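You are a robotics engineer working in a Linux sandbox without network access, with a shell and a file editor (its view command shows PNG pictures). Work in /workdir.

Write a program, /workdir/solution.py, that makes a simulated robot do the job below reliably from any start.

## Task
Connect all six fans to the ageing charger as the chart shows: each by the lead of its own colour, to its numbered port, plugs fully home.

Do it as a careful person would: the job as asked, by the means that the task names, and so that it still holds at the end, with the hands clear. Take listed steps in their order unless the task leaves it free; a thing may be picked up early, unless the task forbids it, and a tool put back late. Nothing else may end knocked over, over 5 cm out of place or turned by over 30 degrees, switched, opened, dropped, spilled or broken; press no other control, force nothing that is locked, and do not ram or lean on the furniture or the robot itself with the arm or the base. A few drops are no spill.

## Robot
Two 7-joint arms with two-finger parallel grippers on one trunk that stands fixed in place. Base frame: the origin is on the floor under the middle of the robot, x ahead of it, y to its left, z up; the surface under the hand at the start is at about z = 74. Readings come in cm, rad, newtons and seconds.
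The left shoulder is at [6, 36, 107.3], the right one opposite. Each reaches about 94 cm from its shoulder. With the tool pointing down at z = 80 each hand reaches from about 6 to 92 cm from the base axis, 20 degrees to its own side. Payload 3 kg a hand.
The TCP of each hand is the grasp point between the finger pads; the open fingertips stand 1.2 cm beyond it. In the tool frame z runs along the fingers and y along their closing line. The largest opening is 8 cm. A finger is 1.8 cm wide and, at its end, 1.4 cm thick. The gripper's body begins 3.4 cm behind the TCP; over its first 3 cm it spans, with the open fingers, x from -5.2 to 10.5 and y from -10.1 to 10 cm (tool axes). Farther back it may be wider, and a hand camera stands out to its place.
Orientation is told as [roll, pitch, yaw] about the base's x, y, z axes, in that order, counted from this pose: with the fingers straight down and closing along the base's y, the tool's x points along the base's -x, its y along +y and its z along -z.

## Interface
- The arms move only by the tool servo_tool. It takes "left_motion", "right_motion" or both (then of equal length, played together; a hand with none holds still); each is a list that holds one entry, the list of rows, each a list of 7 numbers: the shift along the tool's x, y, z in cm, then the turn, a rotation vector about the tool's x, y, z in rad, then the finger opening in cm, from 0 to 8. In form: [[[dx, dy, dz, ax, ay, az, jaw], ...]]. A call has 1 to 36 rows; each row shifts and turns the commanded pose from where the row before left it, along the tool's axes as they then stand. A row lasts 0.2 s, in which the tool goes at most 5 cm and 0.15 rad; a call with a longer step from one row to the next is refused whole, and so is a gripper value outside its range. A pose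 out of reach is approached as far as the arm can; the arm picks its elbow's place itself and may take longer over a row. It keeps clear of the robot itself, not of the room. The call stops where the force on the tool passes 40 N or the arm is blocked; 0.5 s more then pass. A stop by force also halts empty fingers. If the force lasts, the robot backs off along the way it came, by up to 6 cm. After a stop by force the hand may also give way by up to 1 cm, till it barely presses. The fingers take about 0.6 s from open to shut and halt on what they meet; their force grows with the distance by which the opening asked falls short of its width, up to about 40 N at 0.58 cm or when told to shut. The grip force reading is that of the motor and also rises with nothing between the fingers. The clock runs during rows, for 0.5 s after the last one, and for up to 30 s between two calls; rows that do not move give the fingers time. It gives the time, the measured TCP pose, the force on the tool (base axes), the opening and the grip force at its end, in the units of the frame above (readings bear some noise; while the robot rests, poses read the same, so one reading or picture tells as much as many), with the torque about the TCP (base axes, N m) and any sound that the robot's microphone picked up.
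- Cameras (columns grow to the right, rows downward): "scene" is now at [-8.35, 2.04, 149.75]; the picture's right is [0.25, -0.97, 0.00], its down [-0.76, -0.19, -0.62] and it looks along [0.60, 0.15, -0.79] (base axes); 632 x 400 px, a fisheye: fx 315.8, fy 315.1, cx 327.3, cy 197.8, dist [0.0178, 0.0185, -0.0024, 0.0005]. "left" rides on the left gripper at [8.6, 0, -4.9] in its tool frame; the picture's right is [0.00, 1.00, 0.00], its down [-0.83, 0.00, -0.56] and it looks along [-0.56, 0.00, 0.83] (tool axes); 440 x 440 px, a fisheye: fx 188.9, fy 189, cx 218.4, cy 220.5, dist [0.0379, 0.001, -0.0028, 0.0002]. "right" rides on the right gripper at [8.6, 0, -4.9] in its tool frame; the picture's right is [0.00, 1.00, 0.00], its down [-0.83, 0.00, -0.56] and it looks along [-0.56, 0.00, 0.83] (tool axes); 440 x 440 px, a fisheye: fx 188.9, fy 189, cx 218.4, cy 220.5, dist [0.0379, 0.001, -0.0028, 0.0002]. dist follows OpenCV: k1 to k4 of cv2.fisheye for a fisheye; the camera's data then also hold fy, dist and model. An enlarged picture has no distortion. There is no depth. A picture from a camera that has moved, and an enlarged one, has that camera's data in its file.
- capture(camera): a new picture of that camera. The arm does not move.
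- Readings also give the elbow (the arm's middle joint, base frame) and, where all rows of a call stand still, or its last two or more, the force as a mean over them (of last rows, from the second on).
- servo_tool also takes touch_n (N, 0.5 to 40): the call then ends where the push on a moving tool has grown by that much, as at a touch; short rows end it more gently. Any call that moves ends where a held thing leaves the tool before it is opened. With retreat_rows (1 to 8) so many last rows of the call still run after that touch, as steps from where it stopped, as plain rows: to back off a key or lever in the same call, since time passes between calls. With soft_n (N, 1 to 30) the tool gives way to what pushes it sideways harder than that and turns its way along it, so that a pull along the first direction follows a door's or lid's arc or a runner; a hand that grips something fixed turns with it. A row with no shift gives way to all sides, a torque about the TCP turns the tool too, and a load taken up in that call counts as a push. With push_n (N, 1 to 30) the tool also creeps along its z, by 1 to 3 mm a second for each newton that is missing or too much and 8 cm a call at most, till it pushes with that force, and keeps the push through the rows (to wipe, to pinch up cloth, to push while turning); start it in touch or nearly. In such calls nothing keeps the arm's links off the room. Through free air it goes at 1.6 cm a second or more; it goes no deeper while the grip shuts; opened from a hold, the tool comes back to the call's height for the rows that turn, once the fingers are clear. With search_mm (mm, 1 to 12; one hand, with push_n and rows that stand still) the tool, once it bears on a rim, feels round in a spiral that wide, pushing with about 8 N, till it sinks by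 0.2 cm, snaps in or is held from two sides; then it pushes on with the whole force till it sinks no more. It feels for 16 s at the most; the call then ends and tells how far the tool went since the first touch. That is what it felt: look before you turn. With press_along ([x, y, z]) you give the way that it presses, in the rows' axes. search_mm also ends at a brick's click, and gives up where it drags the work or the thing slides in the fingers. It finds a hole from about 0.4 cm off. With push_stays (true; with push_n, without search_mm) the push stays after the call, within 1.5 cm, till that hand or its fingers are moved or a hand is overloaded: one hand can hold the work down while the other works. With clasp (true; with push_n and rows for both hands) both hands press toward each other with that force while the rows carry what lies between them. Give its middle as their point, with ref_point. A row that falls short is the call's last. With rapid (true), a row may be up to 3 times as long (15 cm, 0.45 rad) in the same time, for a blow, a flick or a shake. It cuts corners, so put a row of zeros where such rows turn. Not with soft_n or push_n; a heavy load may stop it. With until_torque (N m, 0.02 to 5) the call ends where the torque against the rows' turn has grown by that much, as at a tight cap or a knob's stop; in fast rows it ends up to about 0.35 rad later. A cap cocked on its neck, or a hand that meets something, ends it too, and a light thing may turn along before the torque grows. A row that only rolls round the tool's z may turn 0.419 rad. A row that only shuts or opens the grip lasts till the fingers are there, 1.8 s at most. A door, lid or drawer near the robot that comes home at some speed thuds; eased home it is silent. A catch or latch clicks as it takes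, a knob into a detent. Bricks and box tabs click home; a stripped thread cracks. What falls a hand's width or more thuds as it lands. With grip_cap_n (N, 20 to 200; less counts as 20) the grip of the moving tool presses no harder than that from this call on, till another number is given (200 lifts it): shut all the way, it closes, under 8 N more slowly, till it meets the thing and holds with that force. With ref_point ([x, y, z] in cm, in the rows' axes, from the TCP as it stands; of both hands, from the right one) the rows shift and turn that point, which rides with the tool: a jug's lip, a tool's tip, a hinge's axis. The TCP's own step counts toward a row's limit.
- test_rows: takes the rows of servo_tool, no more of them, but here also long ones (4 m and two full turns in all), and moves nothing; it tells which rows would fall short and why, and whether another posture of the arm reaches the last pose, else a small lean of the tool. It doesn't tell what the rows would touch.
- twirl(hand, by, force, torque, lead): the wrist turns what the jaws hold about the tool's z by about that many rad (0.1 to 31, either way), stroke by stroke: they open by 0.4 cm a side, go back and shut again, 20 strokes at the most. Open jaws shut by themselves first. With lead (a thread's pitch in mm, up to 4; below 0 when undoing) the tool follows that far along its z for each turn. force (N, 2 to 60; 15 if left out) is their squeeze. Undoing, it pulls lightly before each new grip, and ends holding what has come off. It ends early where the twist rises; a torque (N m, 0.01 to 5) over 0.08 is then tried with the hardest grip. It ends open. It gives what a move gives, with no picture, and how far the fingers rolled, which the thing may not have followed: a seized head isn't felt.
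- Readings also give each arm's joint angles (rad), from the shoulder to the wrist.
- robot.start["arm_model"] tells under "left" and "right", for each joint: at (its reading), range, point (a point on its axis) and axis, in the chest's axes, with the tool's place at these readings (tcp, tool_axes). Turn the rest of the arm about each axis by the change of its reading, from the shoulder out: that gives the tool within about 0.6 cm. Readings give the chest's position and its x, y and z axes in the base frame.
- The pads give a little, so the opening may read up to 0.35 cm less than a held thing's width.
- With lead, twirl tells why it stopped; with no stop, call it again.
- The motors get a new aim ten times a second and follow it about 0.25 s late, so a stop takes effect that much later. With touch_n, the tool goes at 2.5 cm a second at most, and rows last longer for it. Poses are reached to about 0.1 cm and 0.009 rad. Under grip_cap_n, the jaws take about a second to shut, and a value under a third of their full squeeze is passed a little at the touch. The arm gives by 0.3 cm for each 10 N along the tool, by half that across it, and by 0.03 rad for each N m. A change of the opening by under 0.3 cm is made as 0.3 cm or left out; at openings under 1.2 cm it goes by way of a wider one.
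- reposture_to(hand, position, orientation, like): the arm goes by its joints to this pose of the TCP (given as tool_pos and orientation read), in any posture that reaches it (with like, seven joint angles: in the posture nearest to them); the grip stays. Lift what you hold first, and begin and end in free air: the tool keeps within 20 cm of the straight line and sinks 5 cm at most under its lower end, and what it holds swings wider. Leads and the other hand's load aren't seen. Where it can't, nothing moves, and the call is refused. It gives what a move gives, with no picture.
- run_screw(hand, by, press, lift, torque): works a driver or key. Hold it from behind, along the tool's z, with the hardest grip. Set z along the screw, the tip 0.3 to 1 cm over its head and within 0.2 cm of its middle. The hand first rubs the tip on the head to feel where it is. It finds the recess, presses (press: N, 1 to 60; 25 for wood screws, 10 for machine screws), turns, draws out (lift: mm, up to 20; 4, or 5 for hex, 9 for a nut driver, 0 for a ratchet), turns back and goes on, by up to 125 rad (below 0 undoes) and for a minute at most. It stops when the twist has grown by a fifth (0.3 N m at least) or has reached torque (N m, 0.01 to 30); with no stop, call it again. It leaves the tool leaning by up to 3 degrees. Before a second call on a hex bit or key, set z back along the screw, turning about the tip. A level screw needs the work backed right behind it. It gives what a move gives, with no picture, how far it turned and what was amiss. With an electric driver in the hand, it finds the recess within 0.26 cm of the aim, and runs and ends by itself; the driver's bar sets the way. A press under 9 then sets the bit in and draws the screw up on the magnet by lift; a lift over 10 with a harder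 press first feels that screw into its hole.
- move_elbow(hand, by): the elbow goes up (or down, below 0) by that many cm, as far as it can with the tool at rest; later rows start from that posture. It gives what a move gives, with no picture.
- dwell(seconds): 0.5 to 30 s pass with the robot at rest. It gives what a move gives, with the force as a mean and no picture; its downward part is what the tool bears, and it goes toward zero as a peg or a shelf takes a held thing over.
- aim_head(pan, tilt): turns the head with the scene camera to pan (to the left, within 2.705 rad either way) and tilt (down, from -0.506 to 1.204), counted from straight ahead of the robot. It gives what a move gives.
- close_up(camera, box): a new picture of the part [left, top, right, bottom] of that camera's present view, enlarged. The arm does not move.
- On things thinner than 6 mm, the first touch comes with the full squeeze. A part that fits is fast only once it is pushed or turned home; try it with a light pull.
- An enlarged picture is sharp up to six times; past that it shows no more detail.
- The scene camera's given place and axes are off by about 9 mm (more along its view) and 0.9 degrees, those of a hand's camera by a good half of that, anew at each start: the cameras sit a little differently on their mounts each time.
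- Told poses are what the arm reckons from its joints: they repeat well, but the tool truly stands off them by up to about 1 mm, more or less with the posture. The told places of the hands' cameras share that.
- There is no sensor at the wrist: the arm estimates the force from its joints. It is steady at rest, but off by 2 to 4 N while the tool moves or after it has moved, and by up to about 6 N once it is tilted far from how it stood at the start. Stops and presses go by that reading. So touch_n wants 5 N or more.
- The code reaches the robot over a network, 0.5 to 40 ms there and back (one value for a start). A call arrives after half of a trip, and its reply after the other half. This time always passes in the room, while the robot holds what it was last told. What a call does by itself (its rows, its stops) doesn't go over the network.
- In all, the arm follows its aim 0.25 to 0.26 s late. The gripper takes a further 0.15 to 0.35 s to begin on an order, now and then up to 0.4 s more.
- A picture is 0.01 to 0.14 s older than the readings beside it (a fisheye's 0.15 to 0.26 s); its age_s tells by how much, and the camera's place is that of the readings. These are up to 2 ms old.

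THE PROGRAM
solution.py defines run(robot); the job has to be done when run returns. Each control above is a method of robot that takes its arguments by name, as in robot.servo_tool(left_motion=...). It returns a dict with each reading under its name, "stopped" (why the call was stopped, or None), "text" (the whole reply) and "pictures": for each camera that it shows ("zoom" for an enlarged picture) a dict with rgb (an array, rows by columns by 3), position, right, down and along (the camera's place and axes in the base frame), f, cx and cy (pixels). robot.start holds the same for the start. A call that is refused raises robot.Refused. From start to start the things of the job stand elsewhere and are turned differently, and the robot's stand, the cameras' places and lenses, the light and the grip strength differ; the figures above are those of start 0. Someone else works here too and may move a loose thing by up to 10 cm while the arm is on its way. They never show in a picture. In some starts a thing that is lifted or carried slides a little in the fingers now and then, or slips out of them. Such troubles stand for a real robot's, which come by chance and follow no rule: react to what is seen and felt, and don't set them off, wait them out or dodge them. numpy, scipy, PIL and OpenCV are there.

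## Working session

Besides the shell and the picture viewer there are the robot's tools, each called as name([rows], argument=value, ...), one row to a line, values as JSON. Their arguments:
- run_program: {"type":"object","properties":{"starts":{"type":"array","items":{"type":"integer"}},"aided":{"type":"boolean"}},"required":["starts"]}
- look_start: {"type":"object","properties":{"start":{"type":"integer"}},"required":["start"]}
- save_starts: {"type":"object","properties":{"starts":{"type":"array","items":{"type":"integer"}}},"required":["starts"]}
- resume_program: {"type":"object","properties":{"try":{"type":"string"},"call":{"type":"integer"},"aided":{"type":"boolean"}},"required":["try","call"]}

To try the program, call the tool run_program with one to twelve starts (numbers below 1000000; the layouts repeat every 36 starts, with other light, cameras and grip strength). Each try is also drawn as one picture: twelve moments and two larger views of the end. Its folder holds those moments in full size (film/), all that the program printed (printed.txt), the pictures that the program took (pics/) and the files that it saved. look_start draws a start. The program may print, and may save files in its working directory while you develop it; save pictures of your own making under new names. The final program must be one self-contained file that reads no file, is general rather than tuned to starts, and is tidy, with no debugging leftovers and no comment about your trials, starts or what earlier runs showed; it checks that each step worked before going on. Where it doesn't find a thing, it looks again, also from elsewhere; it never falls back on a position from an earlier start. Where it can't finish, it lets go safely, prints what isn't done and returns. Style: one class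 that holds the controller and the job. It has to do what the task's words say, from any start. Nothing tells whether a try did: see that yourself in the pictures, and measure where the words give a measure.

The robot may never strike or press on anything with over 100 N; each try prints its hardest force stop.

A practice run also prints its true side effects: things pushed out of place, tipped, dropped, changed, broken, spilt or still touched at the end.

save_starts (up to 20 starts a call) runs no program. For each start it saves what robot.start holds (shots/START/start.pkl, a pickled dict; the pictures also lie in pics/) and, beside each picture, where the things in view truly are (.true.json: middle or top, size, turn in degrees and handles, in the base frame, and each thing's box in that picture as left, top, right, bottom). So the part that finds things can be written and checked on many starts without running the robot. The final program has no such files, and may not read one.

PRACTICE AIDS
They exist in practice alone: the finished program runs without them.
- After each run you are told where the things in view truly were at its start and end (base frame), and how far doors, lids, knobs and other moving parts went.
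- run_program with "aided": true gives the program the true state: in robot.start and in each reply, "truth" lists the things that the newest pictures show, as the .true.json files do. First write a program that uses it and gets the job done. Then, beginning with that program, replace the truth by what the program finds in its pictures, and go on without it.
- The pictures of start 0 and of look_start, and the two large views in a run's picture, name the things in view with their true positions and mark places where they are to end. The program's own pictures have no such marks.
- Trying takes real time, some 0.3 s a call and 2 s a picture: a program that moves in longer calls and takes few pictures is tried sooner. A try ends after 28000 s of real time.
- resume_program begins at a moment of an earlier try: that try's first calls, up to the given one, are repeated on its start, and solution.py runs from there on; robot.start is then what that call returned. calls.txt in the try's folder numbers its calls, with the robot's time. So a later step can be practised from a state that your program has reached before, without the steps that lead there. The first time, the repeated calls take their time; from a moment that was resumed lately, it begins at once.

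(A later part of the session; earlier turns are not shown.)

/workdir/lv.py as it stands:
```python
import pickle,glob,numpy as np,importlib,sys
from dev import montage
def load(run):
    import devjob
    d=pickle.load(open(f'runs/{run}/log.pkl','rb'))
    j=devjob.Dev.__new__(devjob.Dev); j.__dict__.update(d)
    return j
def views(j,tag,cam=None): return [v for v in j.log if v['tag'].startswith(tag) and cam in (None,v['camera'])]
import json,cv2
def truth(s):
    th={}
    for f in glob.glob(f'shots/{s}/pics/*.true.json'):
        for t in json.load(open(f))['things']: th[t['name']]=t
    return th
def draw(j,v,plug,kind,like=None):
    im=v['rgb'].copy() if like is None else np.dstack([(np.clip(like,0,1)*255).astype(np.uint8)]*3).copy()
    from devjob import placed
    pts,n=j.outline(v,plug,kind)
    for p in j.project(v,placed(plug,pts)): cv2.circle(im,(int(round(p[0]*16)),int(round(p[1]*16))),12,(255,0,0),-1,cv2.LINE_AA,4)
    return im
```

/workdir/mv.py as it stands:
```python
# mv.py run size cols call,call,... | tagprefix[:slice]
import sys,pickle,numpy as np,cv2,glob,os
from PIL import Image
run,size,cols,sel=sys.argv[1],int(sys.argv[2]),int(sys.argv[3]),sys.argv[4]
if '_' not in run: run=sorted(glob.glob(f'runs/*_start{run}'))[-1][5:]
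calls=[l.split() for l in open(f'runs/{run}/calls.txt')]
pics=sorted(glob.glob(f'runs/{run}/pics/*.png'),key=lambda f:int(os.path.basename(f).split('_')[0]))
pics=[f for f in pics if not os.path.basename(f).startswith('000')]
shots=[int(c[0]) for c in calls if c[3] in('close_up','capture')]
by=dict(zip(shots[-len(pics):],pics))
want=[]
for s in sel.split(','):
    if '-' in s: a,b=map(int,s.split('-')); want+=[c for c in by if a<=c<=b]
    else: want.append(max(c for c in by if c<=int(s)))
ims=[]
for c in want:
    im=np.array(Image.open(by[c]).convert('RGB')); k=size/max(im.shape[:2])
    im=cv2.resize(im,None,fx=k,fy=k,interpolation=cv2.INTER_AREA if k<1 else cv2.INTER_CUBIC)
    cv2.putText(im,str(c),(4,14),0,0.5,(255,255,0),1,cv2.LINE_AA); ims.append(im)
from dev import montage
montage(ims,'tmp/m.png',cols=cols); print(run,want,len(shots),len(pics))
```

resume_program(try="runs/022_start8", call=278)

```text
start 8: the program ran to its end; ended at 445 s after 32 calls; force stops 0; side effects: none; picture: runs/023_start8/film.png
truly, at the start (base frame, cm): blue charge lead middle [53.7, 14.5, 74.2]; blue wide plug middle [66.3, 8.5, 74.4], turned -107.0 degrees; blue narrow plug middle [67.4, 12.3, 74.4], turned -107.0 degrees; yellow charge lead middle [46.3, -1.6, 74.3]; yellow wide plug middle [60.1, -0.2, 74.5], turned -76.0 degrees; yellow narrow plug middle [59.0, 3.8, 74.4], turned -80.0 degrees; green charge lead middle [54.6, -3.1, 74.3]; green wide plug middle [66.4, -10.0, 74.4], turned -109.0 degrees; green narrow plug middle [68.4, -6.5, 74.4], turned -112.0 degrees; purple charge lead middle [51.2, -17.0, 74.2]; purple wide plug middle [65.1, -17.3, 74.4], turned -100.0 degrees; purple narrow plug middle [64.5, -21.2, 74.4], turned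 -100.0 degrees; white charge lead middle [51.6, -29.3, 74.2]; white wide plug middle [65.6, -29.3, 74.4], turned -99.0 degrees; white narrow plug middle [65.0, -33.3, 74.4], turned -99.0 degrees; pink charge lead middle [53.4, -42.2, 74.2]
truly, at the end (base frame, cm): blue charge lead middle [57.0, 1.5, 75.2]; blue wide plug middle [71.7, -8.5, 78.0], turned -91.0 degrees; blue narrow plug middle [67.6, 12.2, 74.4], turned -96.0 degrees; yellow charge lead middle [59.6, -3.5, 76.0]; yellow wide plug middle [71.7, -14.5, 78.0], turned -90.0 degrees; yellow narrow plug middle [71.9, 8.5, 79.0], turned -90.0 degrees; green charge lead middle [58.5, -0.9, 75.7]; green wide plug middle [71.7, -5.4, 78.0], turned -92.0 degrees; green narrow plug middle [71.9, 1.5, 79.0], turned -90.0 degrees; purple charge lead middle [58.5, -24.0, 75.8]; purple wide plug middle [71.7, -20.5, 78.0], turned -89.0 degrees; purple narrow plug middle [71.9, -27.5, 79.0], turned -90.0 degrees; white charge lead middle [59.4, -23.1, 76.2]; white wide plug middle [71.7, -11.5, 78.0], turned -88.0 degrees; white narrow plug middle [71.8, -34.5, 79.0], turned -90.0 degrees; pink charge lead middle [57.8, -29.5, 75.1]
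```

```bash
cd /workdir && cut -c1-220 runs/023_start8/notes.txt; python3 mv.py 023_start8 440 3 14-40; ls runs/023_start8/pics | tail -12
```

```text
408 #284 inspect ('pink', 'wide') right 1.0 [ -5.725 -29.06    0.43 ] [-0.004  0.013 -0.138]
408 #284 grip (np.float64(-0.01), (-1.8, 0.12), np.float64(2.4), np.True_, array([ 0.004,  0.   , -0.   ]))
408 #284 entry None
414 #287 down [ 0.166 -0.093 -0.05 ] [ 0.001  0.023 -0.072]
415 #288 took 1.53 [ 1.802  0.    -0.822]
420 #291 held 1.0 1.53 [ 1.875  0.022 -0.817] [-0.002 -0.016  0.   ] prior [ 1.802  0.    -0.822] [ 0.    -0.003  0.   ]
420 #291 mouth [-0.   -0.01  0.02]
425 #293 push [-0.104  0.056] [-0.153  0.006 -0.189] [-0.006  0.014  0.012] [-16.1  -2.3   2.5] None
425 #294 pushed [-0.153  0.006 -0.189] [-16.1  -2.3   2.5] 1.53 None
427 #296 relaxed [-0.224 -0.014 -0.11 ] [ 8.3  1.2 -5.4] 1.53 None
431 #299 open [-0.264  0.026 -0.131] [ 0.2  0.7 -0.9] 1.78 None
433 #301 back [-1.216 -0.056 -0.006] [ 3.4 -0.1 -0.7] 1.82 None
438 #303 back2 [-1.216 -0.056 -0.016] [ 3.3 -0.1 -0.7] 1.82 None
438 #303 seat ('pink', 'wide') 0.917 [-0.209  0.014 -0.008] [-0.013  0.013 -0.006]
442 #305 press ('pink', 'wide') [ 0.052  0.053 -0.209] [-13.9  -4.8   2.6] snap
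442 #306 pressed [-0.281  0.085 -0.361] [-13.9  -4.8   2.6] 0.66 snap
443 #308 after [-1.713  0.122 -0.224] [ 1.9 -0.6 -0.4] 0.64 None
443 #308 seat ('pink', 'wide') 0.614 [ 0.97   0.023 -0.31 ] [ 0.009 -0.075  0.084]
338_zoom.json
338_zoom.png
341_zoom.json
341_zoom.png
343_zoom.json
343_zoom.png
345_zoom.json
345_zoom.png
349_zoom.json
349_zoom.png
351_zoom.json
351_zoom.pngTraceback (most recent call last):
  File "/workdir/mv.py", line 21, in <module>
    montage(ims,'tmp/m.png',cols=cols); print(run,want,len(shots),len(pics))
    ~~~~~~~^^^^^^^^^^^^^^^^^^^^^^^^^^^
  File "/workdir/dev.py", line 28, in montage
    W=max(i.size[0] for i in ims);H=max(i.size[1] for i in ims)
ValueError: max() iterable argument is empty
```

```bash
cd /workdir && python3 mv.py 023_start8 480 3 294-310
```

```text
023_start8 [294, 296, 299, 301, 303, 306, 308] 80 11
```

View /workdir/tmp/m.png

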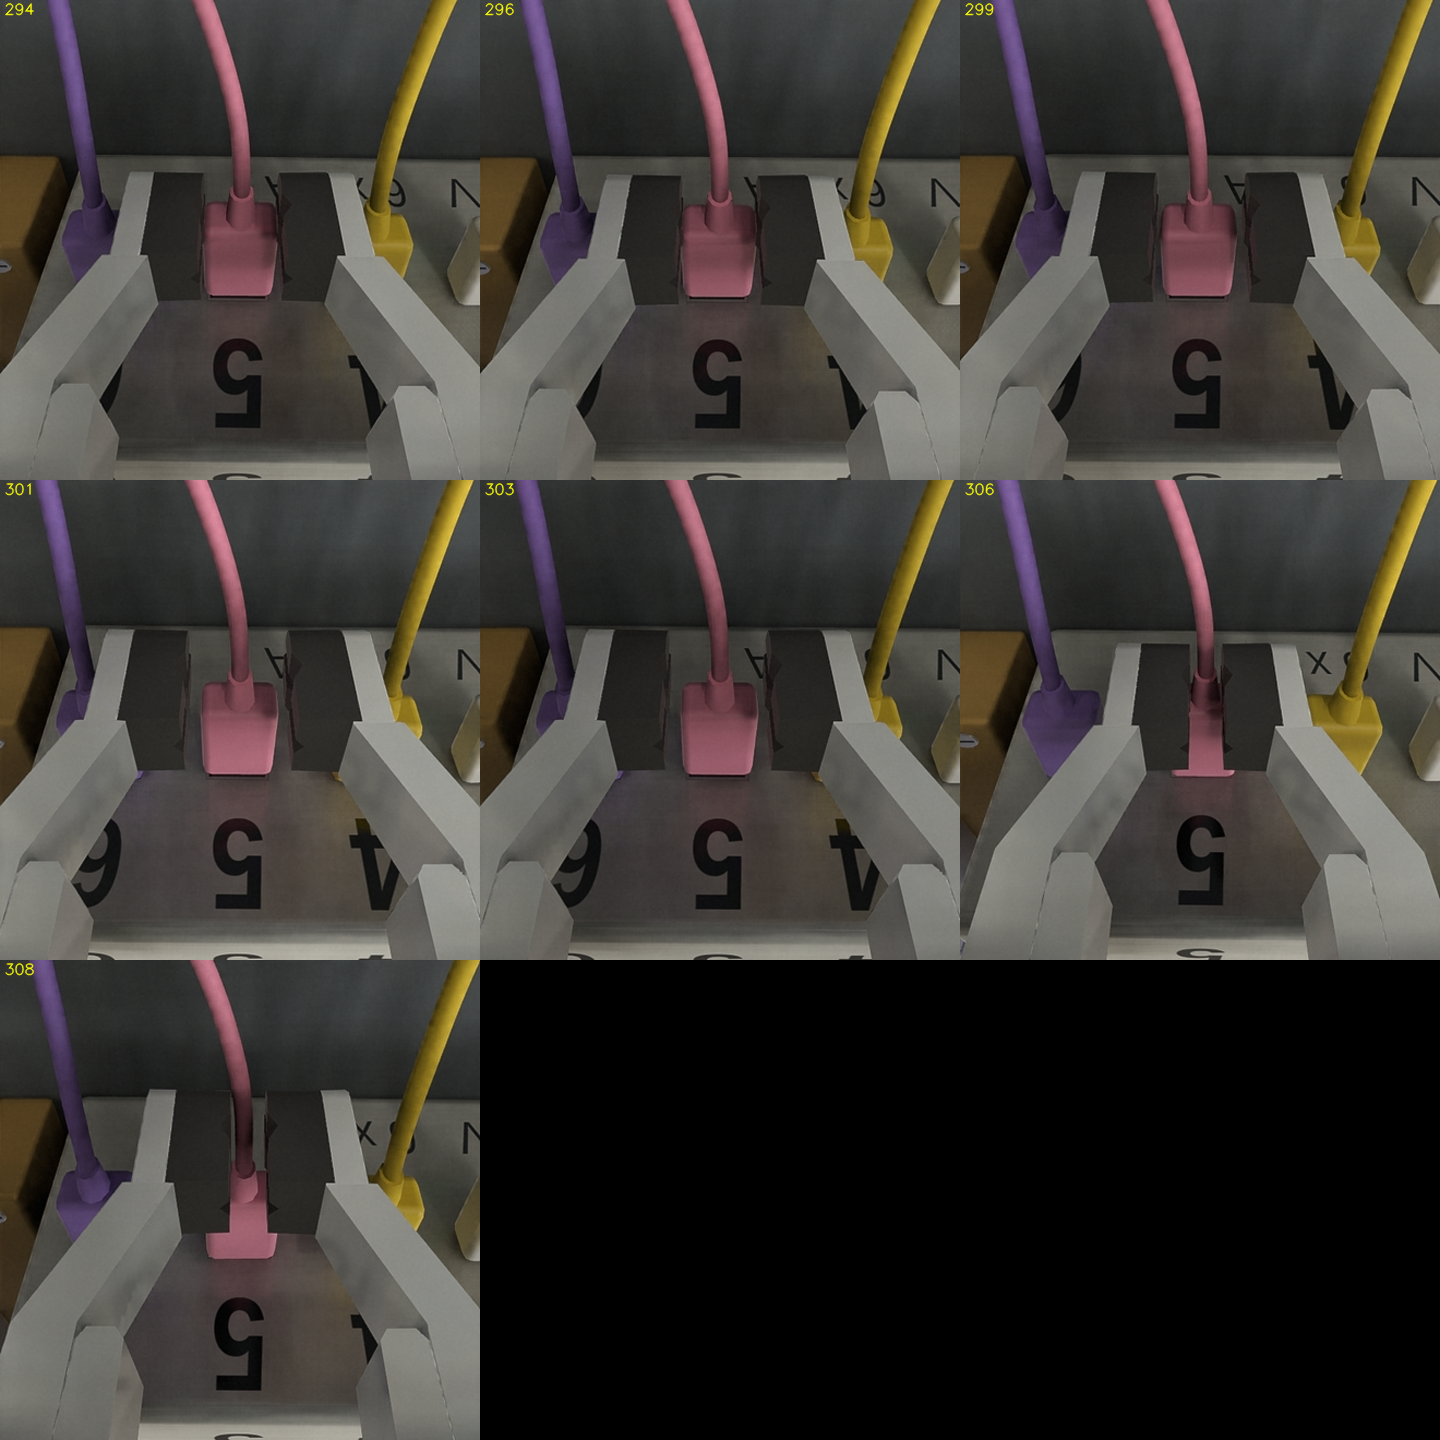

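```bash
cd /workdir && cat tmp/g2.py; PYTHONPATH=$PYTHONPATH:. python3 tmp/g2.py 022_start0 29,42,55; python3 brief.py 1 15 | cut -c1-260
```

```text
from lv import *
from devjob import *
import sys,time
run=sys.argv[1]; calls=[int(c) for c in sys.argv[2].split(',')]
if '_' not in run: run=sorted(glob.glob(f'runs/*_start{run}'))[-1][5:]
j=load(run); j.note=lambda *a:print(*a)
if not hasattr(j,'shoulders'): j.shoulders={'left':np.array([6,36,107.3]),'right':np.array([6,-36,107.3])}
j.barred=collections.defaultdict(set)
top=[];bot=[];S=380
for n,c in enumerate(calls):
    i=[k for k,v in enumerate(j.log) if v['call']==c][0]
    vs=j.log[i-2:i+1]; key=vs[2].get('key') or tuple(vs[2]['tag'].split()[:2]); j.bench=vs[0]['bench']; j.seated=vs[2].get('seated',set())
    for v in vs: j.read_table(v)
    if 'plug' in vs[2]: plug=vs[2]['plug']
    else:
        mid=j.on_plane(vs[0],np.array(vs[0]['rgb'].shape[1::-1])/2,j.bench[:3,3],j.bench[:3,2])
        j.plugs[key]=pose(*mid); j.spot_near(vs[0],key,7.5); plug,sh=j.fit_lying(vs,j.plugs[key],key)
    j.plugs[key]=plug
    t=time.time(); course,others=j.surroundings(vs,key); t1=time.time()
    g=j.choose_grip(vs[0]['camera'],key,course,others); print(c,key,'time',round(t1-t,2),round(time.time()-t1,2))
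    lev=pose(*plug[:2,3],TABLE_Z,yaw=angles(plug)[2]); o=placed(inverse(lev),others)
    im=np.full((S,S,3),255,np.uint8); k=S/13.5
    P=lambda q:(int((q[1]+6.75)*k),int((q[0]+8.5)*k))
    cm=cv2.applyColorMap(np.arange(256,dtype=np.uint8)[None],cv2.COLORMAP_TURBO)[0,:,::-1]
    for q in o[np.argsort(o[:,2])]: cv2.circle(im,P(q),2,tuple(int(x) for x in cm[int(np.clip(q[2]/5*255,0,255))]),-1)
    for z in range(6): cv2.putText(im,str(z),(5+z*14,S-5),0,.5,tuple(int(x) for x in cm[int(z/5*255)]),2)
    def rect(T,xs,ys,col):
        p=placed(inverse(lev)@T,[[xs[0],ys[0],0],[xs[1],ys[0],0],[xs[1],ys[1],0],[xs[0],ys[1],0]]); cv2.polylines(im,[np.array([P(q) for q in p])],True,col,1)
    L,W,H=PLUG_SIZE[key[1]]; rect(plug,(-L/2,L/2),(-W/2,W/2),(0,0,0))
    for p in course: cv2.drawMarker(im,P(placed(inverse(lev),p[:3,3])),(0,0,0),0,8)
    if g:
        name,target,op,direct=g
        rect(target,(-.9,.9),(op/2,op/2+1.4),(255,0,255)); rect(target,(-.9,.9),(-op/2,-op/2-1.4),(255,0,255))
        over=pose(z=max(0.5, plug[2,3]+H/2 + FINGER_TIP + 0.2 - target[2, 3])) @ target
        e=j.way_in(over,op,others)
        if e is not None: rect(e,(-.9,.9),(-1.4,1.4),(0,160,0))
        cv2.putText(im,f"{c} {name} {direct}",(4,14),0,.45,(0,0,0),1)
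    near=(np.abs(o[:,0]+1)<2)&(np.abs(o[:,1])<3)
    if near.any(): print('  heights near',np.percentile(o[near,2],[5,25,50,75,95]))
    r=vs[0]['rgb']; q=S/max(r.shape[:2]); top.append(cv2.resize(r,None,fx=q,fy=q)); bot.append(im)
montage(top+bot,'tmp/m.png',cols=len(calls))
## 022_start1
#29 yellow W R s1.00 @-10.0 10.7 0.4 rpy -0.0 0.0 0.1 | g -0.0 -1.1 0.1 w1.51 | h s1.00 1.16 -0.88 rp 0.00 -0.00 | p 0.08 ok
#47 green N R s1.00 @-8.1 6.6 0.3 rpy -0.0 -0.0 0.3 | g -0.0 -0.8 0.1 w1.10 | h s1.00 0.80 -0.96 rp -0.00 -0.01 | p 0.21 ok
#65 green W R s1.00 @-7.1 2.7 0.4 rpy 0.0 0.0 0.3 | g -0.0 -1.1 0.1 w1.51 | h s1.00 1.17 -0.92 rp -0.00 -0.01 | p 0.09 ok
#83 white W R s0.94 @-15.5 -5.6 0.4 rpy -0.1 0.0 -0.1 | g 2.8 -0.5 0.4 INDIRECT w1.48 | lay -17.8 -13.2 -0.3
#99 white W R s0.99 @-17.5 -13.2 0.4 rpy 0.1 0.0 -0.6 | g -0.0 -1.8 0.1 entry 0.0 -0.0 w1.51 | h s0.93 1.81 -0.82 rp 0.00 -0.01 | p 0.04 ok
#120 pink N R s1.00 @-10.3 -24.8 0.4 rpy -0.1 -0.0 0.1 | g -0.0 -0.8 0.1 w1.10 | h s1.00 0.83 -0.92 rp 0.00 -0.02 | p 0.25 ok
#138 white N R s0.89 @-14.8 -10.5 0.3 rpy -0.1 -0.0 0.5 | g -0.0 -0.8 0.1 w1.10 | h s0.78 0.82 -0.98 rp 0.00 -0.02 | p 0.26 ok
#156 purple N R s1.00 @-7.5 -9.8 0.4 rpy 0.1 0.0 -0.4 | g 0.3 -0.8 0.1 skew0.1 w1.10 | h s1.00 0.77 -0.95 rp 0.00 -0.00 | p 0.18 ok
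#174 purple W R s1.00 @-5.9 -6.0 0.4 rpy 0.0 0.0 -0.5 | g 0.6 -1.1 0.1 skew0.3 w1.51 | h s0.97 1.54 -0.85 rp -0.00 -0.02 | p 0.06 ok
#192 blue W R s1.00 @-9.3 22.0 0.4 rpy 0.0 0.0 0.4 | g -0.0 -1.8 0.1 w1.51 | h s1.00 1.80 -0.93 rp -0.00 -0.00 | p 0.07 ok
#211 blue N L s1.00 @-10.4 25.9 0.3 rpy -0.1 -0.0 0.4 | g -0.0 -0.8 0.1 w1.10 | h s1.00 0.75 -0.97 rp 0.00 -0.01 | p 0.21 ok
#230 yellow N L s0.86 @-10.3 14.9 0.4 rpy -0.1 0.0 0.3 | g -0.0 -0.8 0.1 entry 0.0 0.5 w1.10 | h s1.00 0.91 -0.94 rp 0.00 -0.03 | p 0.22 ok
#250 pink W R s0.99 @-10.6 -20.8 0.4 rpy -0.0 0.0 0.0 | g -0.0 -1.8 0.1 entry 0.0 0.0 w1.51 | h s1.00 1.88 -0.86 rp -0.00 -0.01 | p 0.12 ok 
     #277 seat blue n s0.95 0.26 0.18 -0.28 0.07 0.07 
     #277 seat yellow n s1.00 0.20 -0.03 -0.08 0.03 0.01 
     #277 seat green n s0.99 0.17 -0.01 -0.07 0.03 -0.02 
     #282 seat white w s1.00 -0.03 -0.04 -0.06 0.00 0.11 
     #282 seat green w s1.00 -0.01 0.07 -0.04 -0.00 -0.11 
     #286 seat purple w s0.99 -0.02 -0.02 0.03 -0.02 0.10 
     #286 seat yellow w s1.00 -0.03 0.06 -0.06 -0.02 -0.10 
     #290 seat white n s0.97 0.20 0.08 -0.07 0.01 0.00 
     #290 seat purple n s0.97 0.19 0.04 -0.10 0.02 0.03 
     #290 seat pink n s1.00 0.18 -0.01 -0.04 0.03 -0.02 [#294 press ('white', 'wide') [ 0.028 0.116 -0.353] [-15.4 -0.5 1.9] None] [#301 press ('green', 'wide') [ 0.013 0.046 -0.403] [-13.2 -0.1 2.2] None] [#308 press ('purple', 'wide') [ 0.021 0.056 -0.333] [
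     #323 seat blue n s0.96 0.27 0.21 -0.28 0.08 0.07 
     #323 seat yellow n s1.00 0.20 -0.01 -0.07 0.03 0.01 
     #323 seat green n s0.98 0.19 0.01 -0.08 0.03 -0.03 
     #336 seat white n s1.00 0.18 0.07 -0.03 0.01 0.00 
     #336 seat purple n s0.96 0.17 -0.02 -0.03 0.01 0.02 
     #336 seat pink n s1.00 0.18 0.02 0.01 0.02 -0.01
## 022_start15
#29 purple N R s1.00 @-11.5 -2.4 0.4 rpy 0.0 -0.0 -0.1 | g -0.0 -0.8 0.1 w1.10 | h s1.00 0.66 -0.94 rp -0.00 -0.00 | p 0.13 ok
#47 purple W R s1.00 @-11.1 1.6 0.4 rpy 0.0 0.0 -0.1 | g -0.0 -1.1 0.1 w1.52 | h s1.00 1.08 -0.85 rp -0.00 0.00 | p 0.08 ok
#65 yellow W R s1.00 @-9.8 15.3 0.4 rpy 0.0 0.0 -0.2 | g -0.0 -1.1 0.1 entry 0.5 0.0 w1.52 | h s1.00 1.07 -0.96 rp 0.00 0.00 | p 0.10 ok
#85 green N L s1.00 @-6.7 11.3 0.4 rpy -0.0 -0.0 -0.2 | g -0.0 -0.8 0.1 w1.09 | h s1.00 0.77 -0.87 rp 0.00 0.00 | p 0.11 ok
#104 green W L s1.00 @-7.6 7.3 0.4 rpy 0.1 0.0 -0.1 | g -0.0 -1.1 0.1 w1.52 | h s0.92 1.13 -0.93 rp 0.00 0.00 | p 0.12 ok
#122 white W R s0.95 @-9.4 -16.4 0.4 rpy -0.0 -0.0 0.1 | g -0.0 -1.8 0.1 entry -0.0 -0.5 w1.52 | h s0.93 1.76 -0.97 rp -0.00 0.00 | p 0.12 ok
#144 white N R s0.97 @-8.8 -20.3 0.5 rpy -0.6 -0.0 0.1 | g -0.0 -0.8 0.1 w1.12 | h s1.00 0.62 -0.88 rp 0.00 0.01 | p 0.08 ok
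#162 blue W R s1.00 @-15.2 19.5 0.4 rpy 0.1 0.0 -0.1 | g 4.0 -1.8 0.1 entry -0.0 0.0 [#173 stop row 6 ( touch 7] down 0.04 0.08 0.51
#175 blue W R s1.00 @-15.2 19.5 0.4 rpy 0.0 0.0 -0.1 | g 4.8 0.9 0.1 INDIRECT entry 0.0 0.0 w1.52 | lay -8.0 4.0 -0.3
#193 blue N L s0.99 @-13.5 21.7 0.3 rpy -0.0 -0.0 1.3 | g -0.0 -0.8 0.1 w1.09 | h s1.00 0.79 -1.04 rp -0.00 -0.01 | p 0.28 ok
#212 blue W
#216 yellow N
#220 yellow N L s1.00 @-3.4 21.8 0.7 rpy 0.0 0.3 -0.4 | g 3.2 -3.0 0.1 INDIRECT w0.22 | lay -8.5 16.2 -0.3
#236 yellow N L s1.00 @-8.5 16.4 0.5 rpy 0.0 0.1 -0.7 | g -0.0 -0.8 0.1 w1.09 | h s0.77 0.95 -0.94 rp 0.00 -0.02 | p 0.23 ok
#254 blue W L s0.78 @-8.0 4.0 0.5 rpy -0.0 -0.0 -0.3 | g 0.5 -1.8 0.1 entry -0.5 1.5 w1.52 | h s0.71 1.90 -0.88 rp 0.00 0.02 | p -0.21 FAIL | h s1.00 1.87 -0.90 rp -0.00 0.04 | p -0.22 FAIL | h s1.00 1.83 -0.93 rp -0.01 0.08 | p -0.35 FAIL | lay -8.0 4.0 -0.3
#286 pink W R s1.00 @-6.4 -28.6 0.4 rpy 0.0 -0.0 -0.1 | g -0.0 -1.8 0.1 w1.52 | h s1.00 1.71 -0.87 rp 0.00 0.00 [#302 stop row 14 touch 27] | p -0.13 ok
#305 pink N R s1.00 @-6.5 -32.4 0.4 rpy 0.0 0.0 -0.5 | g -0.0 -0.8 0.1 w1.09 | h s1.00 0.76 -1.02 rp 0.00 -0.02 | p 0.18 ok
#323 blue W R s1.00 @-7.8 3.5 0.5 rpy 0.0 0.1 0.0 | g -0.0 -1.8 0.1 entry 0.0 0.5 [#333 stop row 1 ( LIMIT None]
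#335 blue W R s1.00 @-7.6 3.3 0.6 rpy -0.0 0.1 -0.0 | g 2.0 -0.5 0.1 INDIRECT entry 0.0 0.0 w1.52 | lay -11.5 14.0 0.3
#353 blue W R s1.00 @-10.8 14.2 0.4 rpy 0.0 0.0 0.9 | g 0.3 -1.8 0.1 skew-0.1 w1.55 | h s0.56 1.81 -0.89 rp -0.06 -0.02 | lay -10.8 14.2 0.9
#370 blue W R s0.95 @-10.7 14.4 0.5 rpy -0.0 0.1 1.2 | g 2.1 -1.8 0.1 entry -0.5 0.0 down 0.07 -0.05 0.13 w1.54 | h s0.94 2.00 -1.06 rp -0.02 0.03 | p 0.25 ok [#393 fell short left [-0.559 -0.358 -0.056] [ 0.006 -0. -0.005] t: 584.9] 
     #396 seat blue n s0.83 0.28 0.23 -0.28 0.07 0.07 
     #396 seat yellow n s1.00 0.13 0.08 -0.07 0.01 -0.00 
     #396 seat green n s0.97 0.11 -0.04 -0.09 -0.05 -0.02 
     #400 seat green w s0.99 -0.05 0.06 -0.06 -0.01 -0.12 
     #400 seat white w s1.00 -0.02 -0.06 -0.09 0.01 0.09 
     #405 seat pink w s1.00 -0.12 0.01 -0.17 -0.00 -0.01 
     #405 seat yellow w s0.99 -0.06 0.05 -0.08 -0.04 -0.12 
     #409 seat purple n s0.95 0.19 0.24 -0.14 0.05 0.04 
     #409 seat white n s1.00 0.19 0.04 -0.02 0.00 0.00 [#414 stop row 8 ( touch 22] [#414 press ('green', 'wide') [-0.768 -0.337 -0.35 ] [-3.6 2.2 2.8] None] [#422 press ('pink', 'wide') [ 0.062 0.129 -0.19 ] [-18.7 -5.5 2.8] None] [#429 press ('yellow', 'wide
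     #437 seat blue n s0.87 0.29 0.25 -0.31 0.08 0.08 
     #437 seat yellow n s1.00 0.13 0.09 -0.09 0.01 -0.00 
     #437 seat green n s0.98 0.11 -0.04 -0.12 -0.02 -0.03 
     #441 seat white w s1.00 -0.03 -0.02 -0.01 0.00 0.07 
     #450 seat purple n s0.98 0.24 0.28 -0.21 0.04 0.04 
     #450 seat white n s1.00 0.20 0.03 -0.04 0.01 0.00Traceback (most recent call last):
  File "/workdir/tmp/g2.py", line 17, in <module>
    j.plugs[key]=pose(*mid); j.spot_near(vs[0],key,7.5); plug,sh=j.fit_lying(vs,j.plugs[key],key)
                             ~~~~~~~~~~~^^^^^^^^^^^^^^^
  File "/workdir/devjob.py", line 554, in spot_near
    found = self.spot_plugs([view], key[0], self.loose_ends(key[0]), middle[0] + span, middle[1] + span)
  File "/workdir/devjob.py", line 506, in spot_plugs
    mask = np.maximum(self.top_view(views, lambda view: self.loose_mask(view, colour), frame, xs, ys), 0)
                      ~~~~~~~~~~~~~^^^^^^^^^^^^^^^^^^^^^^^^^^^^^^^^^^^^^^^^^^^^^^^^^^^^^^^^^^^^^^^^^^
  File "/workdir/devjob.py", line 486, in top_view
    layers = np.array([self.seen_at(view, points, layer(view), np.nan) for view in views])
                                                  ~~~~~^^^^^^
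  File "/workdir/devjob.py", line 506, in <lambda>
    mask = np.maximum(self.top_view(views, lambda view: self.loose_mask(view, colour), frame, xs, ys), 0)
                                                        ~~~~~~~~~~~~~~~^^^^^^^^^^^^^^
  File "/workdir/devjob.py", line 477, in loose_mask
    mask = np.maximum(view["masks"][colour], 0.45 * np.max([view["masks"][other] for other in COLOURS], 0))
                      ~~~~~~~~~~~~~^^^^^^^^
KeyError: 'survey'
```

```bash
cd /workdir && PYTHONPATH=$PYTHONPATH:. python3 tmp/g2.py 022_start0 35,48,61
```

```text
grip (np.float64(-0.01), (-0.8, 0.12), np.float64(2.0), np.True_, array([-0.058,  0.   , -0.   ]))
35 ('purple', 'narrow') time 0.24 0.08
  heights near [0.5   0.58  0.66  0.74  1.932]
grip (np.float64(-0.01), (-0.8, 0.12), np.float64(2.0), np.True_, array([-0.007,  0.   , -0.   ]))
48 ('purple', 'narrow') time 0.17 0.07
  heights near [0.5  0.66 0.66 0.82 3.46]
grip (np.float64(-0.01), (-0.8, 0.12), np.float64(2.0), np.True_, array([ 0.05,  0.  , -0.  ]))
61 ('purple', 'narrow') time 0.16 0.07
  heights near [0.576 0.58  0.66  0.74  1.488]
```

View /workdir/tmp/m.png

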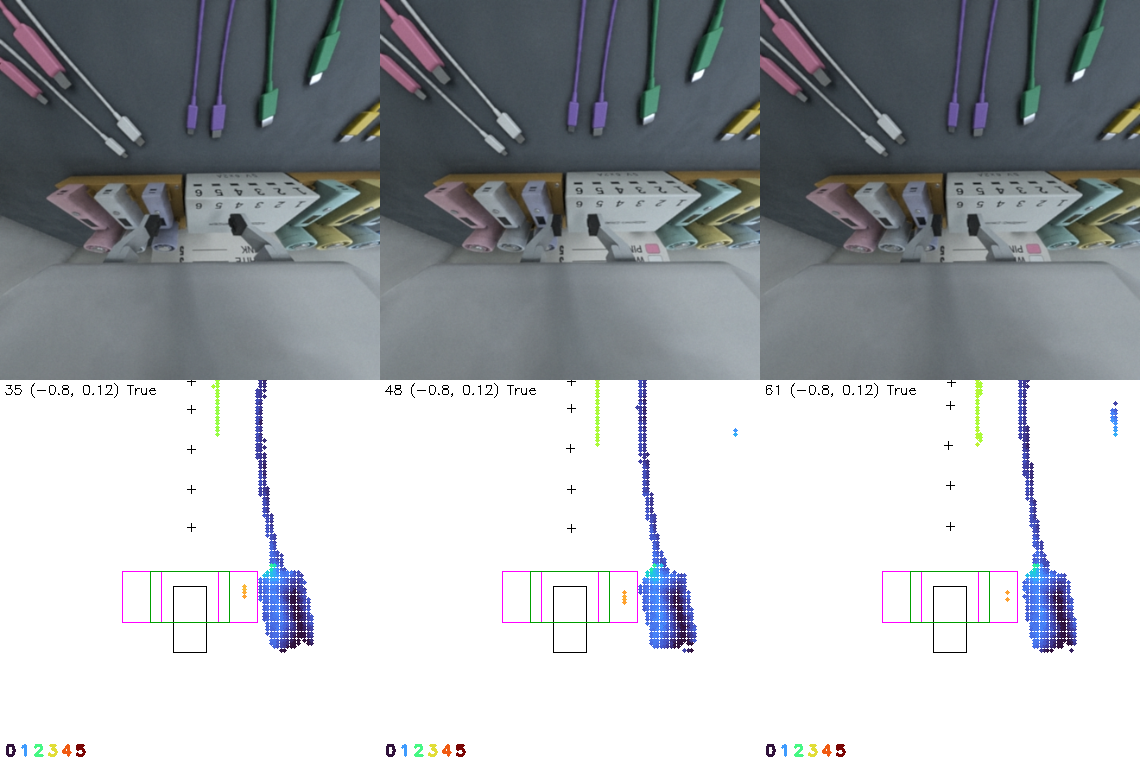

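```bash
cd /workdir && ls shots/0 shots/0/pics; python3 - <<'EOF'
import json,glob,numpy as np
for s in range(18):
    fs=glob.glob(f'shots/{s}/pics/*scene*.true.json')
    if not fs: continue
    t=json.load(open(fs[0]))
    t=t if isinstance(t,list) else t.get('things',t)
    P={x['name']:np.array(x['middle'][:2]) for x in t if 'plug' in x['name']}
    ks=list(P); d=sorted((round(float(np.linalg.norm(P[a]-P[b])),1),a[:8],b[:8]) for i,a in enumerate(ks) for b in ks[:i])
    print(s,[x[0] for x in d[:7]])
EOF
sed -n 15,36p runs/022_start0/notes.txt | cut -c1-200
```

```text
shots/0:
pics
start.pkl

shots/0/pics:
000_left.json
000_left.png
000_left.true.json
000_right.json
000_right.png
000_right.true.json
000_scene.json
000_scene.png
000_scene.true.json
 [154. 147. 143.]
 [140. 109. 109.]] {'blue': 2, 'yellow': 4, 'green': 1, 'purple': 6, 'white': 3, 'pink': 5}
39 #29 ===== ('purple', 'narrow')
49 #35 inspect ('purple', 'narrow') right 1.0 [-8.528 -8.326  0.387] [ 0.058  0.008 -0.119]
49 #35 grip (np.float64(-0.01), (-0.8, 0.12), np.float64(2.0), np.True_, array([-0.058,  0.   , -0.   ]))
49 #35 entry [0. 0.]
56 #40 stopped stopped in row 4 ( touch 7
56 #40 down [ 0.039  0.008 -0.029] [-0.04  -0.033  0.663]
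58 #42 ===== ('purple', 'narrow')
65 #48 inspect ('purple', 'narrow') right 1.0 [-8.536 -8.335  0.42 ] [ 0.007  0.009 -0.12 ]
65 #48 grip (np.float64(0.09), (-0.4, 0.12), np.float64(2.0), np.True_, array([-0.007,  0.   , -0.   ]))
65 #48 entry [0. 0.]
72 #53 stopped stopped in row 5 ( touch 7
72 #53 down [-0.04  -0.048 -0.057] [0.049 0.045 0.672]
74 #55 ===== ('purple', 'narrow')
81 #61 inspect ('purple', 'narrow') right 1.0 [-8.533 -8.329  0.389] [-0.05  -0.002 -0.121]
81 #61 grip (np.float64(0.19), (-1.2, 0.12), np.float64(2.0), np.True_, array([ 0.05,  0.  , -0.  ]))
81 #61 entry [-0.  0.]
88 #66 down [ 0.048 -0.023  0.043] [-0.028 -0.     0.009]
89 #67 took 1.07 [ 1.231  0.    -0.962]
93 #70 held 1.0 1.07 [ 1.262  0.033 -0.931] [ 0.002 -0.035 -0.001] prior [ 1.231  0.    -0.962] [ 0.    -0.002  0.   ]
93 #70 mouth [0.   0.01 0.04]Traceback (most recent call last):
  File "<stdin>", line 7, in <module>
KeyError: 'middle'
```

```bash
cd /workdir && head -c 700 shots/0/pics/000_scene.true.json; echo; python3 - <<'EOF'
import json,glob,numpy as np
for s in range(18):
    fs=glob.glob(f'shots/{s}/pics/*scene*.true.json')
    if not fs: continue
    t=json.load(open(fs[0]))
    t=t if isinstance(t,list) else t.get('things',t)
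    P={x['name']:np.array(x['middle'][:2]) for x in t if 'plug' in x['name'] and 'middle' in x}
    ks=list(P); d=sorted((round(float(np.linalg.norm(P[a]-P[b])),1),a[:8],b[:8]) for i,a in enumerate(ks) for b in ks[:i])
    print(s,[x[0] for x in d[:7]])
EOF
```

```text
{"time_s": 0.0, "things": [{"name": "blue charge lead", "centre": [46.4, 25.7, 74.2], "corners": [[58.2, 24.0, 74.4], [58.3, 28.0, 74.4], [35.7, 27.0, 74.2], [35.8, 24.1, 74.2]], "top_z": 74.4, "box": [281, 167, 313, 229]}, {"name": "blue wide plug", "centre": [60.2, 24.0, 74.4], "size": [1.6, 0.8, 4.3], "yaw": -89.0, "tilt": 90, "foot_top_z": [74.0, 74.8]}, {"name": "blue narrow plug", "centre": [60.1, 28.0, 74.4], "size": [1.2, 0.7, 3.8], "yaw": -89.0, "tilt": 90, "foot_top_z": [74.0, 74.7]}, {"name": "yellow charge lead", "centre": [46.9, 14.4, 74.2], "corners": [[58.9, 16.0, 74.4], [36.5, 16.3, 74.2], [36.5, 13.2, 74.2], [58.5, 12.0, 74.4]], "top_z": 74.4, "box": [319, 173, 350, 234]}, {
0 []
1 []
2 []
3 []
4 []
5 []
6 []
7 []
8 []
9 []
10 []
11 []
12 []
13 []
14 []
15 []
16 []
17 []
```

```bash
cd /workdir && python3 - <<'EOF'
import json,glob,numpy as np
for s in range(18):
    fs=glob.glob(f'shots/{s}/pics/*scene*.true.json')
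    t=json.load(open(fs[0]))['things']
    P={x['name']:np.array(x['centre'][:2]) for x in t if 'plug' in x['name']}
    ks=list(P); d=sorted((round(float(np.linalg.norm(P[a]-P[b])),1),a[:8],b[:8]) for i,a in enumerate(ks) for b in ks[:i])
    print(s,[x[0] for x in d[:7]])
    if s==0: print({k:v for k,v in P.items() if 'purple' in k})
EOF
python3 mv.py 022_start0 500 3 31,33,35
```

```text
0 [3.4, 4.0, 4.0, 4.0, 5.0, 6.1, 8.1]
{'purple wide plug': array([59.6, -7.9]), 'purple narrow plug': array([ 59.4, -11.3])}
1 [3.9, 4.0, 4.1, 4.1, 4.1, 4.3, 7.6]
2 [3.9, 3.9, 3.9, 4.0, 4.0, 7.0, 7.3]
3 [3.9, 4.0, 4.0, 4.0, 4.0, 4.2, 5.3]
4 [4.0, 4.0, 4.1, 4.1, 4.1, 5.0, 5.1]
5 [3.8, 4.0, 4.0, 4.0, 4.5, 4.9, 5.2]
6 [3.9, 4.0, 4.1, 4.4, 4.8, 7.2, 7.6]
7 [3.2, 3.9, 3.9, 3.9, 4.0, 6.0, 7.4]
8 [3.9, 4.0, 4.0, 4.0, 4.1, 7.4, 8.2]
9 [4.0, 4.0, 4.0, 4.1, 4.1, 6.7, 7.1]
10 [3.8, 3.8, 3.9, 4.0, 4.0, 4.2, 4.3]
11 [3.9, 3.9, 4.0, 4.1, 4.1, 6.3, 7.3]
12 [3.7, 4.0, 4.0, 4.1, 4.3, 7.3, 7.4]
13 [3.9, 4.0, 4.0, 4.0, 4.0, 5.8, 7.5]
14 [3.8, 4.0, 4.0, 4.0, 4.1, 4.6, 4.7]
15 [3.9, 4.0, 4.0, 4.0, 4.1, 4.9, 6.3]
16 [3.7, 4.0, 4.0, 4.0, 4.0, 6.0, 6.2]
17 [3.9, 4.0, 4.0, 4.0, 4.1, 4.7, 7.0]
022_start0 [31, 33, 35] 120 120
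```

View /workdir/tmp/m.png

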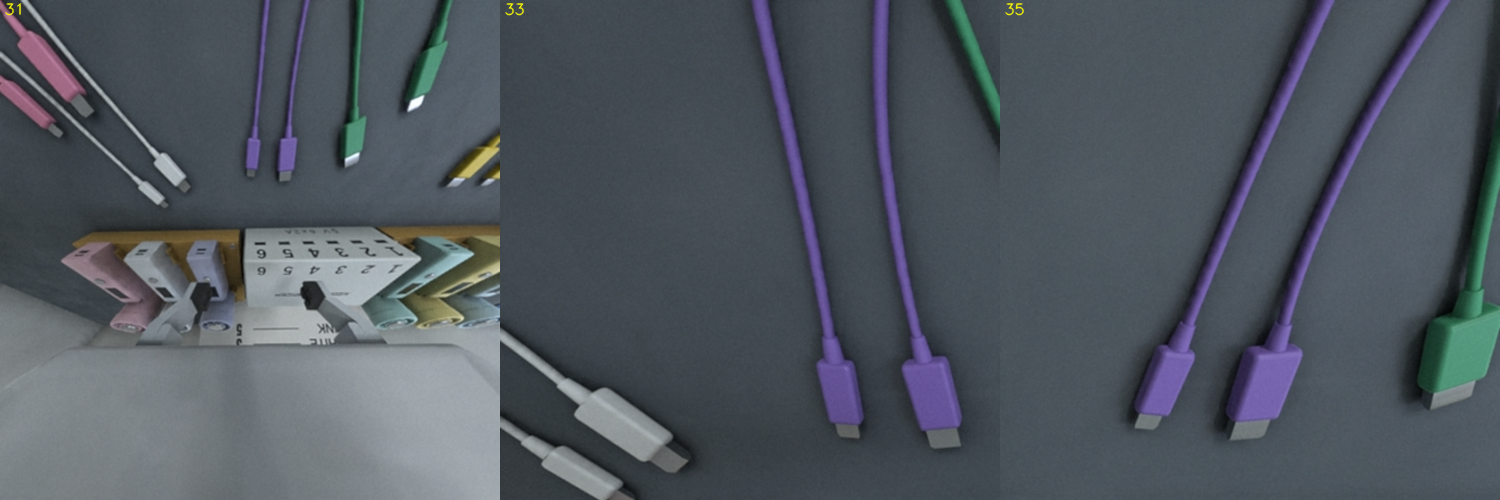

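```bash
cd /workdir && cat lv.py; python3 - <<'EOF'
from lv import *
from devjob import *
j=load('022_start0')
for v in j.log:
    if 29<v['call']<130:
        print(v['call'],v['rgb'].shape,round(v['f']),round(v['cx']),round(v['cy']),v.get('model'),np.round(v['along'],2),np.round(v['position'],1))
EOF
grep -n "^3[0-5] " -A0 runs/022_start0/calls.txt
```

```text
import pickle,glob,numpy as np,importlib,sys
from dev import montage
def load(run):
    import devjob
    d=pickle.load(open(f'runs/{run}/log.pkl','rb'))
    j=devjob.Dev.__new__(devjob.Dev); j.__dict__.update(d)
    return j
def views(j,tag,cam=None): return [v for v in j.log if v['tag'].startswith(tag) and cam in (None,v['camera'])]
import json,cv2
def truth(s):
    th={}
    for f in glob.glob(f'shots/{s}/pics/*.true.json'):
        for t in json.load(open(f))['things']: th[t['name']]=t
    return th
def draw(j,v,plug,kind,like=None):
    im=v['rgb'].copy() if like is None else np.dstack([(np.clip(like,0,1)*255).astype(np.uint8)]*3).copy()
    from devjob import placed
    pts,n=j.outline(v,plug,kind)
    for p in j.project(v,placed(plug,pts)): cv2.circle(im,(int(round(p[0]*16)),int(round(p[1]*16))),12,(255,0,0),-1,cv2.LINE_AA,4)
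    return im
31 (440, 440, 3) 103 220 220 None [ 0.64  0.   -0.77] [ 59.1 -11.3  88.9]
33 (440, 440, 3) 374 476 457 None [ 0.64  0.   -0.77] [52.8 -3.4 88.9]
35 (440, 440, 3) 418 -46 443 None [ 0.64  0.   -0.77] [ 51.8 -18.4  88.9]
44 (440, 440, 3) 103 220 220 None [ 0.64  0.   -0.77] [ 59.4 -11.4  89. ]
46 (440, 440, 3) 374 476 458 None [ 0.64  0.   -0.77] [52.9 -3.4 89. ]
48 (440, 440, 3) 420 -46 442 None [ 0.64  0.   -0.77] [ 51.8 -18.4  89. ]
57 (440, 440, 3) 103 220 220 None [ 0.64  0.   -0.77] [ 59.3 -11.4  88.9]
59 (440, 440, 3) 376 477 455 None [ 0.64  0.   -0.77] [52.7 -3.3 88.9]
61 (440, 440, 3) 420 -46 442 None [ 0.64  0.   -0.77] [ 51.7 -18.2  89. ]
70 (440, 440, 3) 848 170 -129 None [ 0.56 -0.   -0.83] [ 54.  -17.4  84.9]
77 (440, 440, 3) 103 220 220 None [ 0.64 -0.01 -0.77] [59.3 -7.8 89. ]
79 (440, 440, 3) 385 476 457 None [ 0.64 -0.   -0.77] [53.1  0.3 89. ]
81 (440, 440, 3) 422 -46 439 None [ 0.64 -0.   -0.77] [ 52.  -14.6  89.1]
88 (440, 440, 3) 837 168 -123 None [ 0.56 -0.   -0.83] [ 53.7 -10.5  83.9]
96 (440, 440, 3) 103 220 220 None [ 0.64  0.   -0.77] [54.6  1.6 89. ]
98 (440, 440, 3) 521 414 361 None [ 0.64  0.   -0.77] [45.7  6.2 89.1]
100 (440, 440, 3) 217 -25 465 None [ 0.64  0.   -0.77] [50.8 -7.8 89. ]
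107 (440, 440, 3) 889 208 -193 None [ 0.55 -0.   -0.83] [54.6 11.4 84.9]
114 (440, 440, 3) 156 335 335 None [ 0.64  0.   -0.77] [58.8 -2.4 89.1]
116 (440, 440, 3) 570 173 309 None [ 0.64  0.01 -0.77] [49.2 -4.7 89.2]
118 (440, 440, 3) 228 -48 488 None [ 0.64  0.01 -0.77] [ 61.8 -12.   89.1]
125 (440, 440, 3) 903 208 -196 None [ 0.56  0.   -0.83] [53.9  4.4 84.3]
30:30 44.6 s servo_tool
31:31 44.6 s close_up
32:32 46.9 s servo_tool
33:33 46.9 s close_up
34:34 49.2 s servo_tool
35:35 49.2 s close_up
```

```bash
cd /workdir && grep -n -B6 -A3 "LIMIT" runs/022_start15/notes.txt runs/022_start8/notes.txt | cut -c1-220; sed -n 328,335p runs/022_start15/calls.txt; sed -n 360,368p runs/022_start8/calls.txt; grep -A12 "fell short" runs/022_start8/notes.txt | head -30 | cut -c1-200;  PYTHONPATH=$PYTHONPATH:. python3 tmp/g2.py 022_start15 168,260,329
```

```text
runs/022_start15/notes.txt-153-472 #318 mouth [-0.    0.03  0.02]
runs/022_start15/notes.txt-154-477 #320 push [-0.071  0.167] [ 0.178 -0.059 -0.034] [0.003 0.016 0.003] [-16.   -0.5   4.8] snap
runs/022_start15/notes.txt-155-480 #323 ===== ('blue', 'wide')
runs/022_start15/notes.txt-156-488 #329 inspect ('blue', 'wide') right 0.996 [-7.756  3.488  0.546] [0.009 0.108 0.035]
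runs/022_start15/notes.txt-157-488 #329 grip (np.float64(-0.01), (-1.8, 0.12), np.float64(2.4), np.True_, array([-0.009, -0.   ,  0.   ]))
runs/022_start15/notes.txt-158-488 #329 entry [0.  0.5]
runs/022_start15/notes.txt:159:493 #333 stopped stopped in row 1 ( LIMIT None
runs/022_start15/notes.txt-160-495 #335 ===== ('blue', 'wide')
runs/022_start15/notes.txt-161-502 #341 inspect ('blue', 'wide') right 1.0 [-7.571  3.32   0.562] [-0.021  0.111 -0.028]
runs/022_start15/notes.txt-162-502 #341 grip (np.float64(1.99), (-0.5, 0.12), np.float64(2.4), False, array([ 0.021,  0.   , -0.   ]))
--
runs/022_start8/notes.txt-201-left_mean force: [0.09, 0.83, 0.8]
runs/022_start8/notes.txt-202-left_moment: [-0.29, -0.06, 0.15]
runs/022_start8/notes.txt-203-left_grip_width: 1.79
runs/022_start8/notes.txt-204-left_grip_force: 0.0
runs/022_start8/notes.txt-205-left_joint angles: [0.042, -0.391, -0.328, 2.655, -0.162, 0.86, -0.157]
runs/022_start8/notes.txt-206-540 #364 lay [ -6.434 -28.928   0.432] -0.228
runs/022_start8/notes.txt:207:547 #367 stopped stopped in row 1 ( LIMIT None
runs/022_start8/notes.txt-208-548 #368 ===== ('pink', 'wide')
runs/022_start8/notes.txt-209-555 #374 inspect ('pink', 'wide') right 0.987 [ -6.479 -28.924   0.423] [-0.037  0.011 -0.269]
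runs/022_start8/notes.txt-210-555 #374 grip (np.float64(2.93), (0.9, 0.12), np.float64(2.67), False, array([ 0.032, -0.011,  0.3  ]))
328 487.8 s servo_tool
329 487.8 s close_up
330 489.6 s servo_tool
331 491.1 s servo_tool
332 492.1 s servo_tool
333 493.0 s servo_tool
334 494.1 s servo_tool
335 495.3 s servo_tool
360 531.5 s close_up
361 533.1 s servo_tool
362 536.6 s servo_tool
363 538.1 s servo_tool
364 539.6 s servo_tool
365 544.7 s servo_tool
366 546.3 s servo_tool
367 547.1 s servo_tool
368 548.2 s servo_tool
184 #127 fell short left [0.267 0.243 0.397] [ 0.005 -0.019  0.004] t: 184.3
left_tool_pos: [67.73, -5.88, 76.46]
left_orientation: [0.005, -0.009, -0.244]
left_ft_force: [-1.3, 1.9, 8.0]
left_mean force: [-1.77, 2.14, 8.53]
left_moment: [-0.28, -0.32, 0.12]
left_grip_width: 2.3
left_grip_force: 0.0
left_joint angles: [0.569, 1.038, 0.04, 1.255, -0.058, 0.845, 0.384
187 #129 fell short left [-0.063 -0.017 -0.579] [-0.003  0.021 -0.   ] t: 187.2
left_tool_pos: [67.67, -5.88, 83.92]
left_orientation: [0.002, 0.012, -0.244]
left_ft_force: [0.7, 1.3, -0.2]
left_moment: [-0.13, 0.17, 0.14]
left_grip_width: 3.19
left_grip_force: 0.0
left_joint angles: [0.559, 0.906, 0.052, 1.286, -0.047, 0.962, 0.375]
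left_elbow: [31.2, 19.79, 120.31]
r
187 #129 ===== ('green', 'narrow')
194 #135 inspect ('green', 'narrow') left 1.0 [-4.471  6.526  0.325] [ 0.059  0.006 -0.399]
194 #135 grip (np.float64(1.29), (-1.2, 0.42), np.float64(2.29), np.True_, array([-0.06 ,  0.009,  0.15 ]))
--
540 #364 fell short right [-0.524  0.07   0.15 ] [-0.    -0.002  0.004] t: 539.6
left_tool_pos: [43.99, 46.96, 100.13]
left_orientation: [0.001, -0.004, 0.0]
left_ft_force: [0.1, 0.8, 0.8]
left_mean force: [0.09, 0.83, 0.8]
left_moment: [-0.29, -0.06, 0.15]
left_grip_width: 1.79
grip (np.float64(3.95), (-1.8, 0.12), np.float64(2.4), np.True_, array([-0.085,  0.   , -0.   ]))
168 ('blue', 'wide') time 0.17 0.1
  heights near [0.42 0.66 0.74 0.9  1.14]
grip (np.float64(0.51), (-1.8, 0.12), np.float64(2.4), np.True_, array([0.001, 0.   , 0.   ]))
260 ('blue', 'wide') time 0.13 0.11
  heights near [0.02 1.46 1.86 2.58 3.06]
grip (np.float64(-0.01), (-1.8, 0.12), np.float64(2.4), np.True_, array([-0.009, -0.   ,  0.   ]))
329 ('blue', 'wide') time 0.14 0.13
  heights near [1.3  1.62 1.94 3.06 3.3 ]
```

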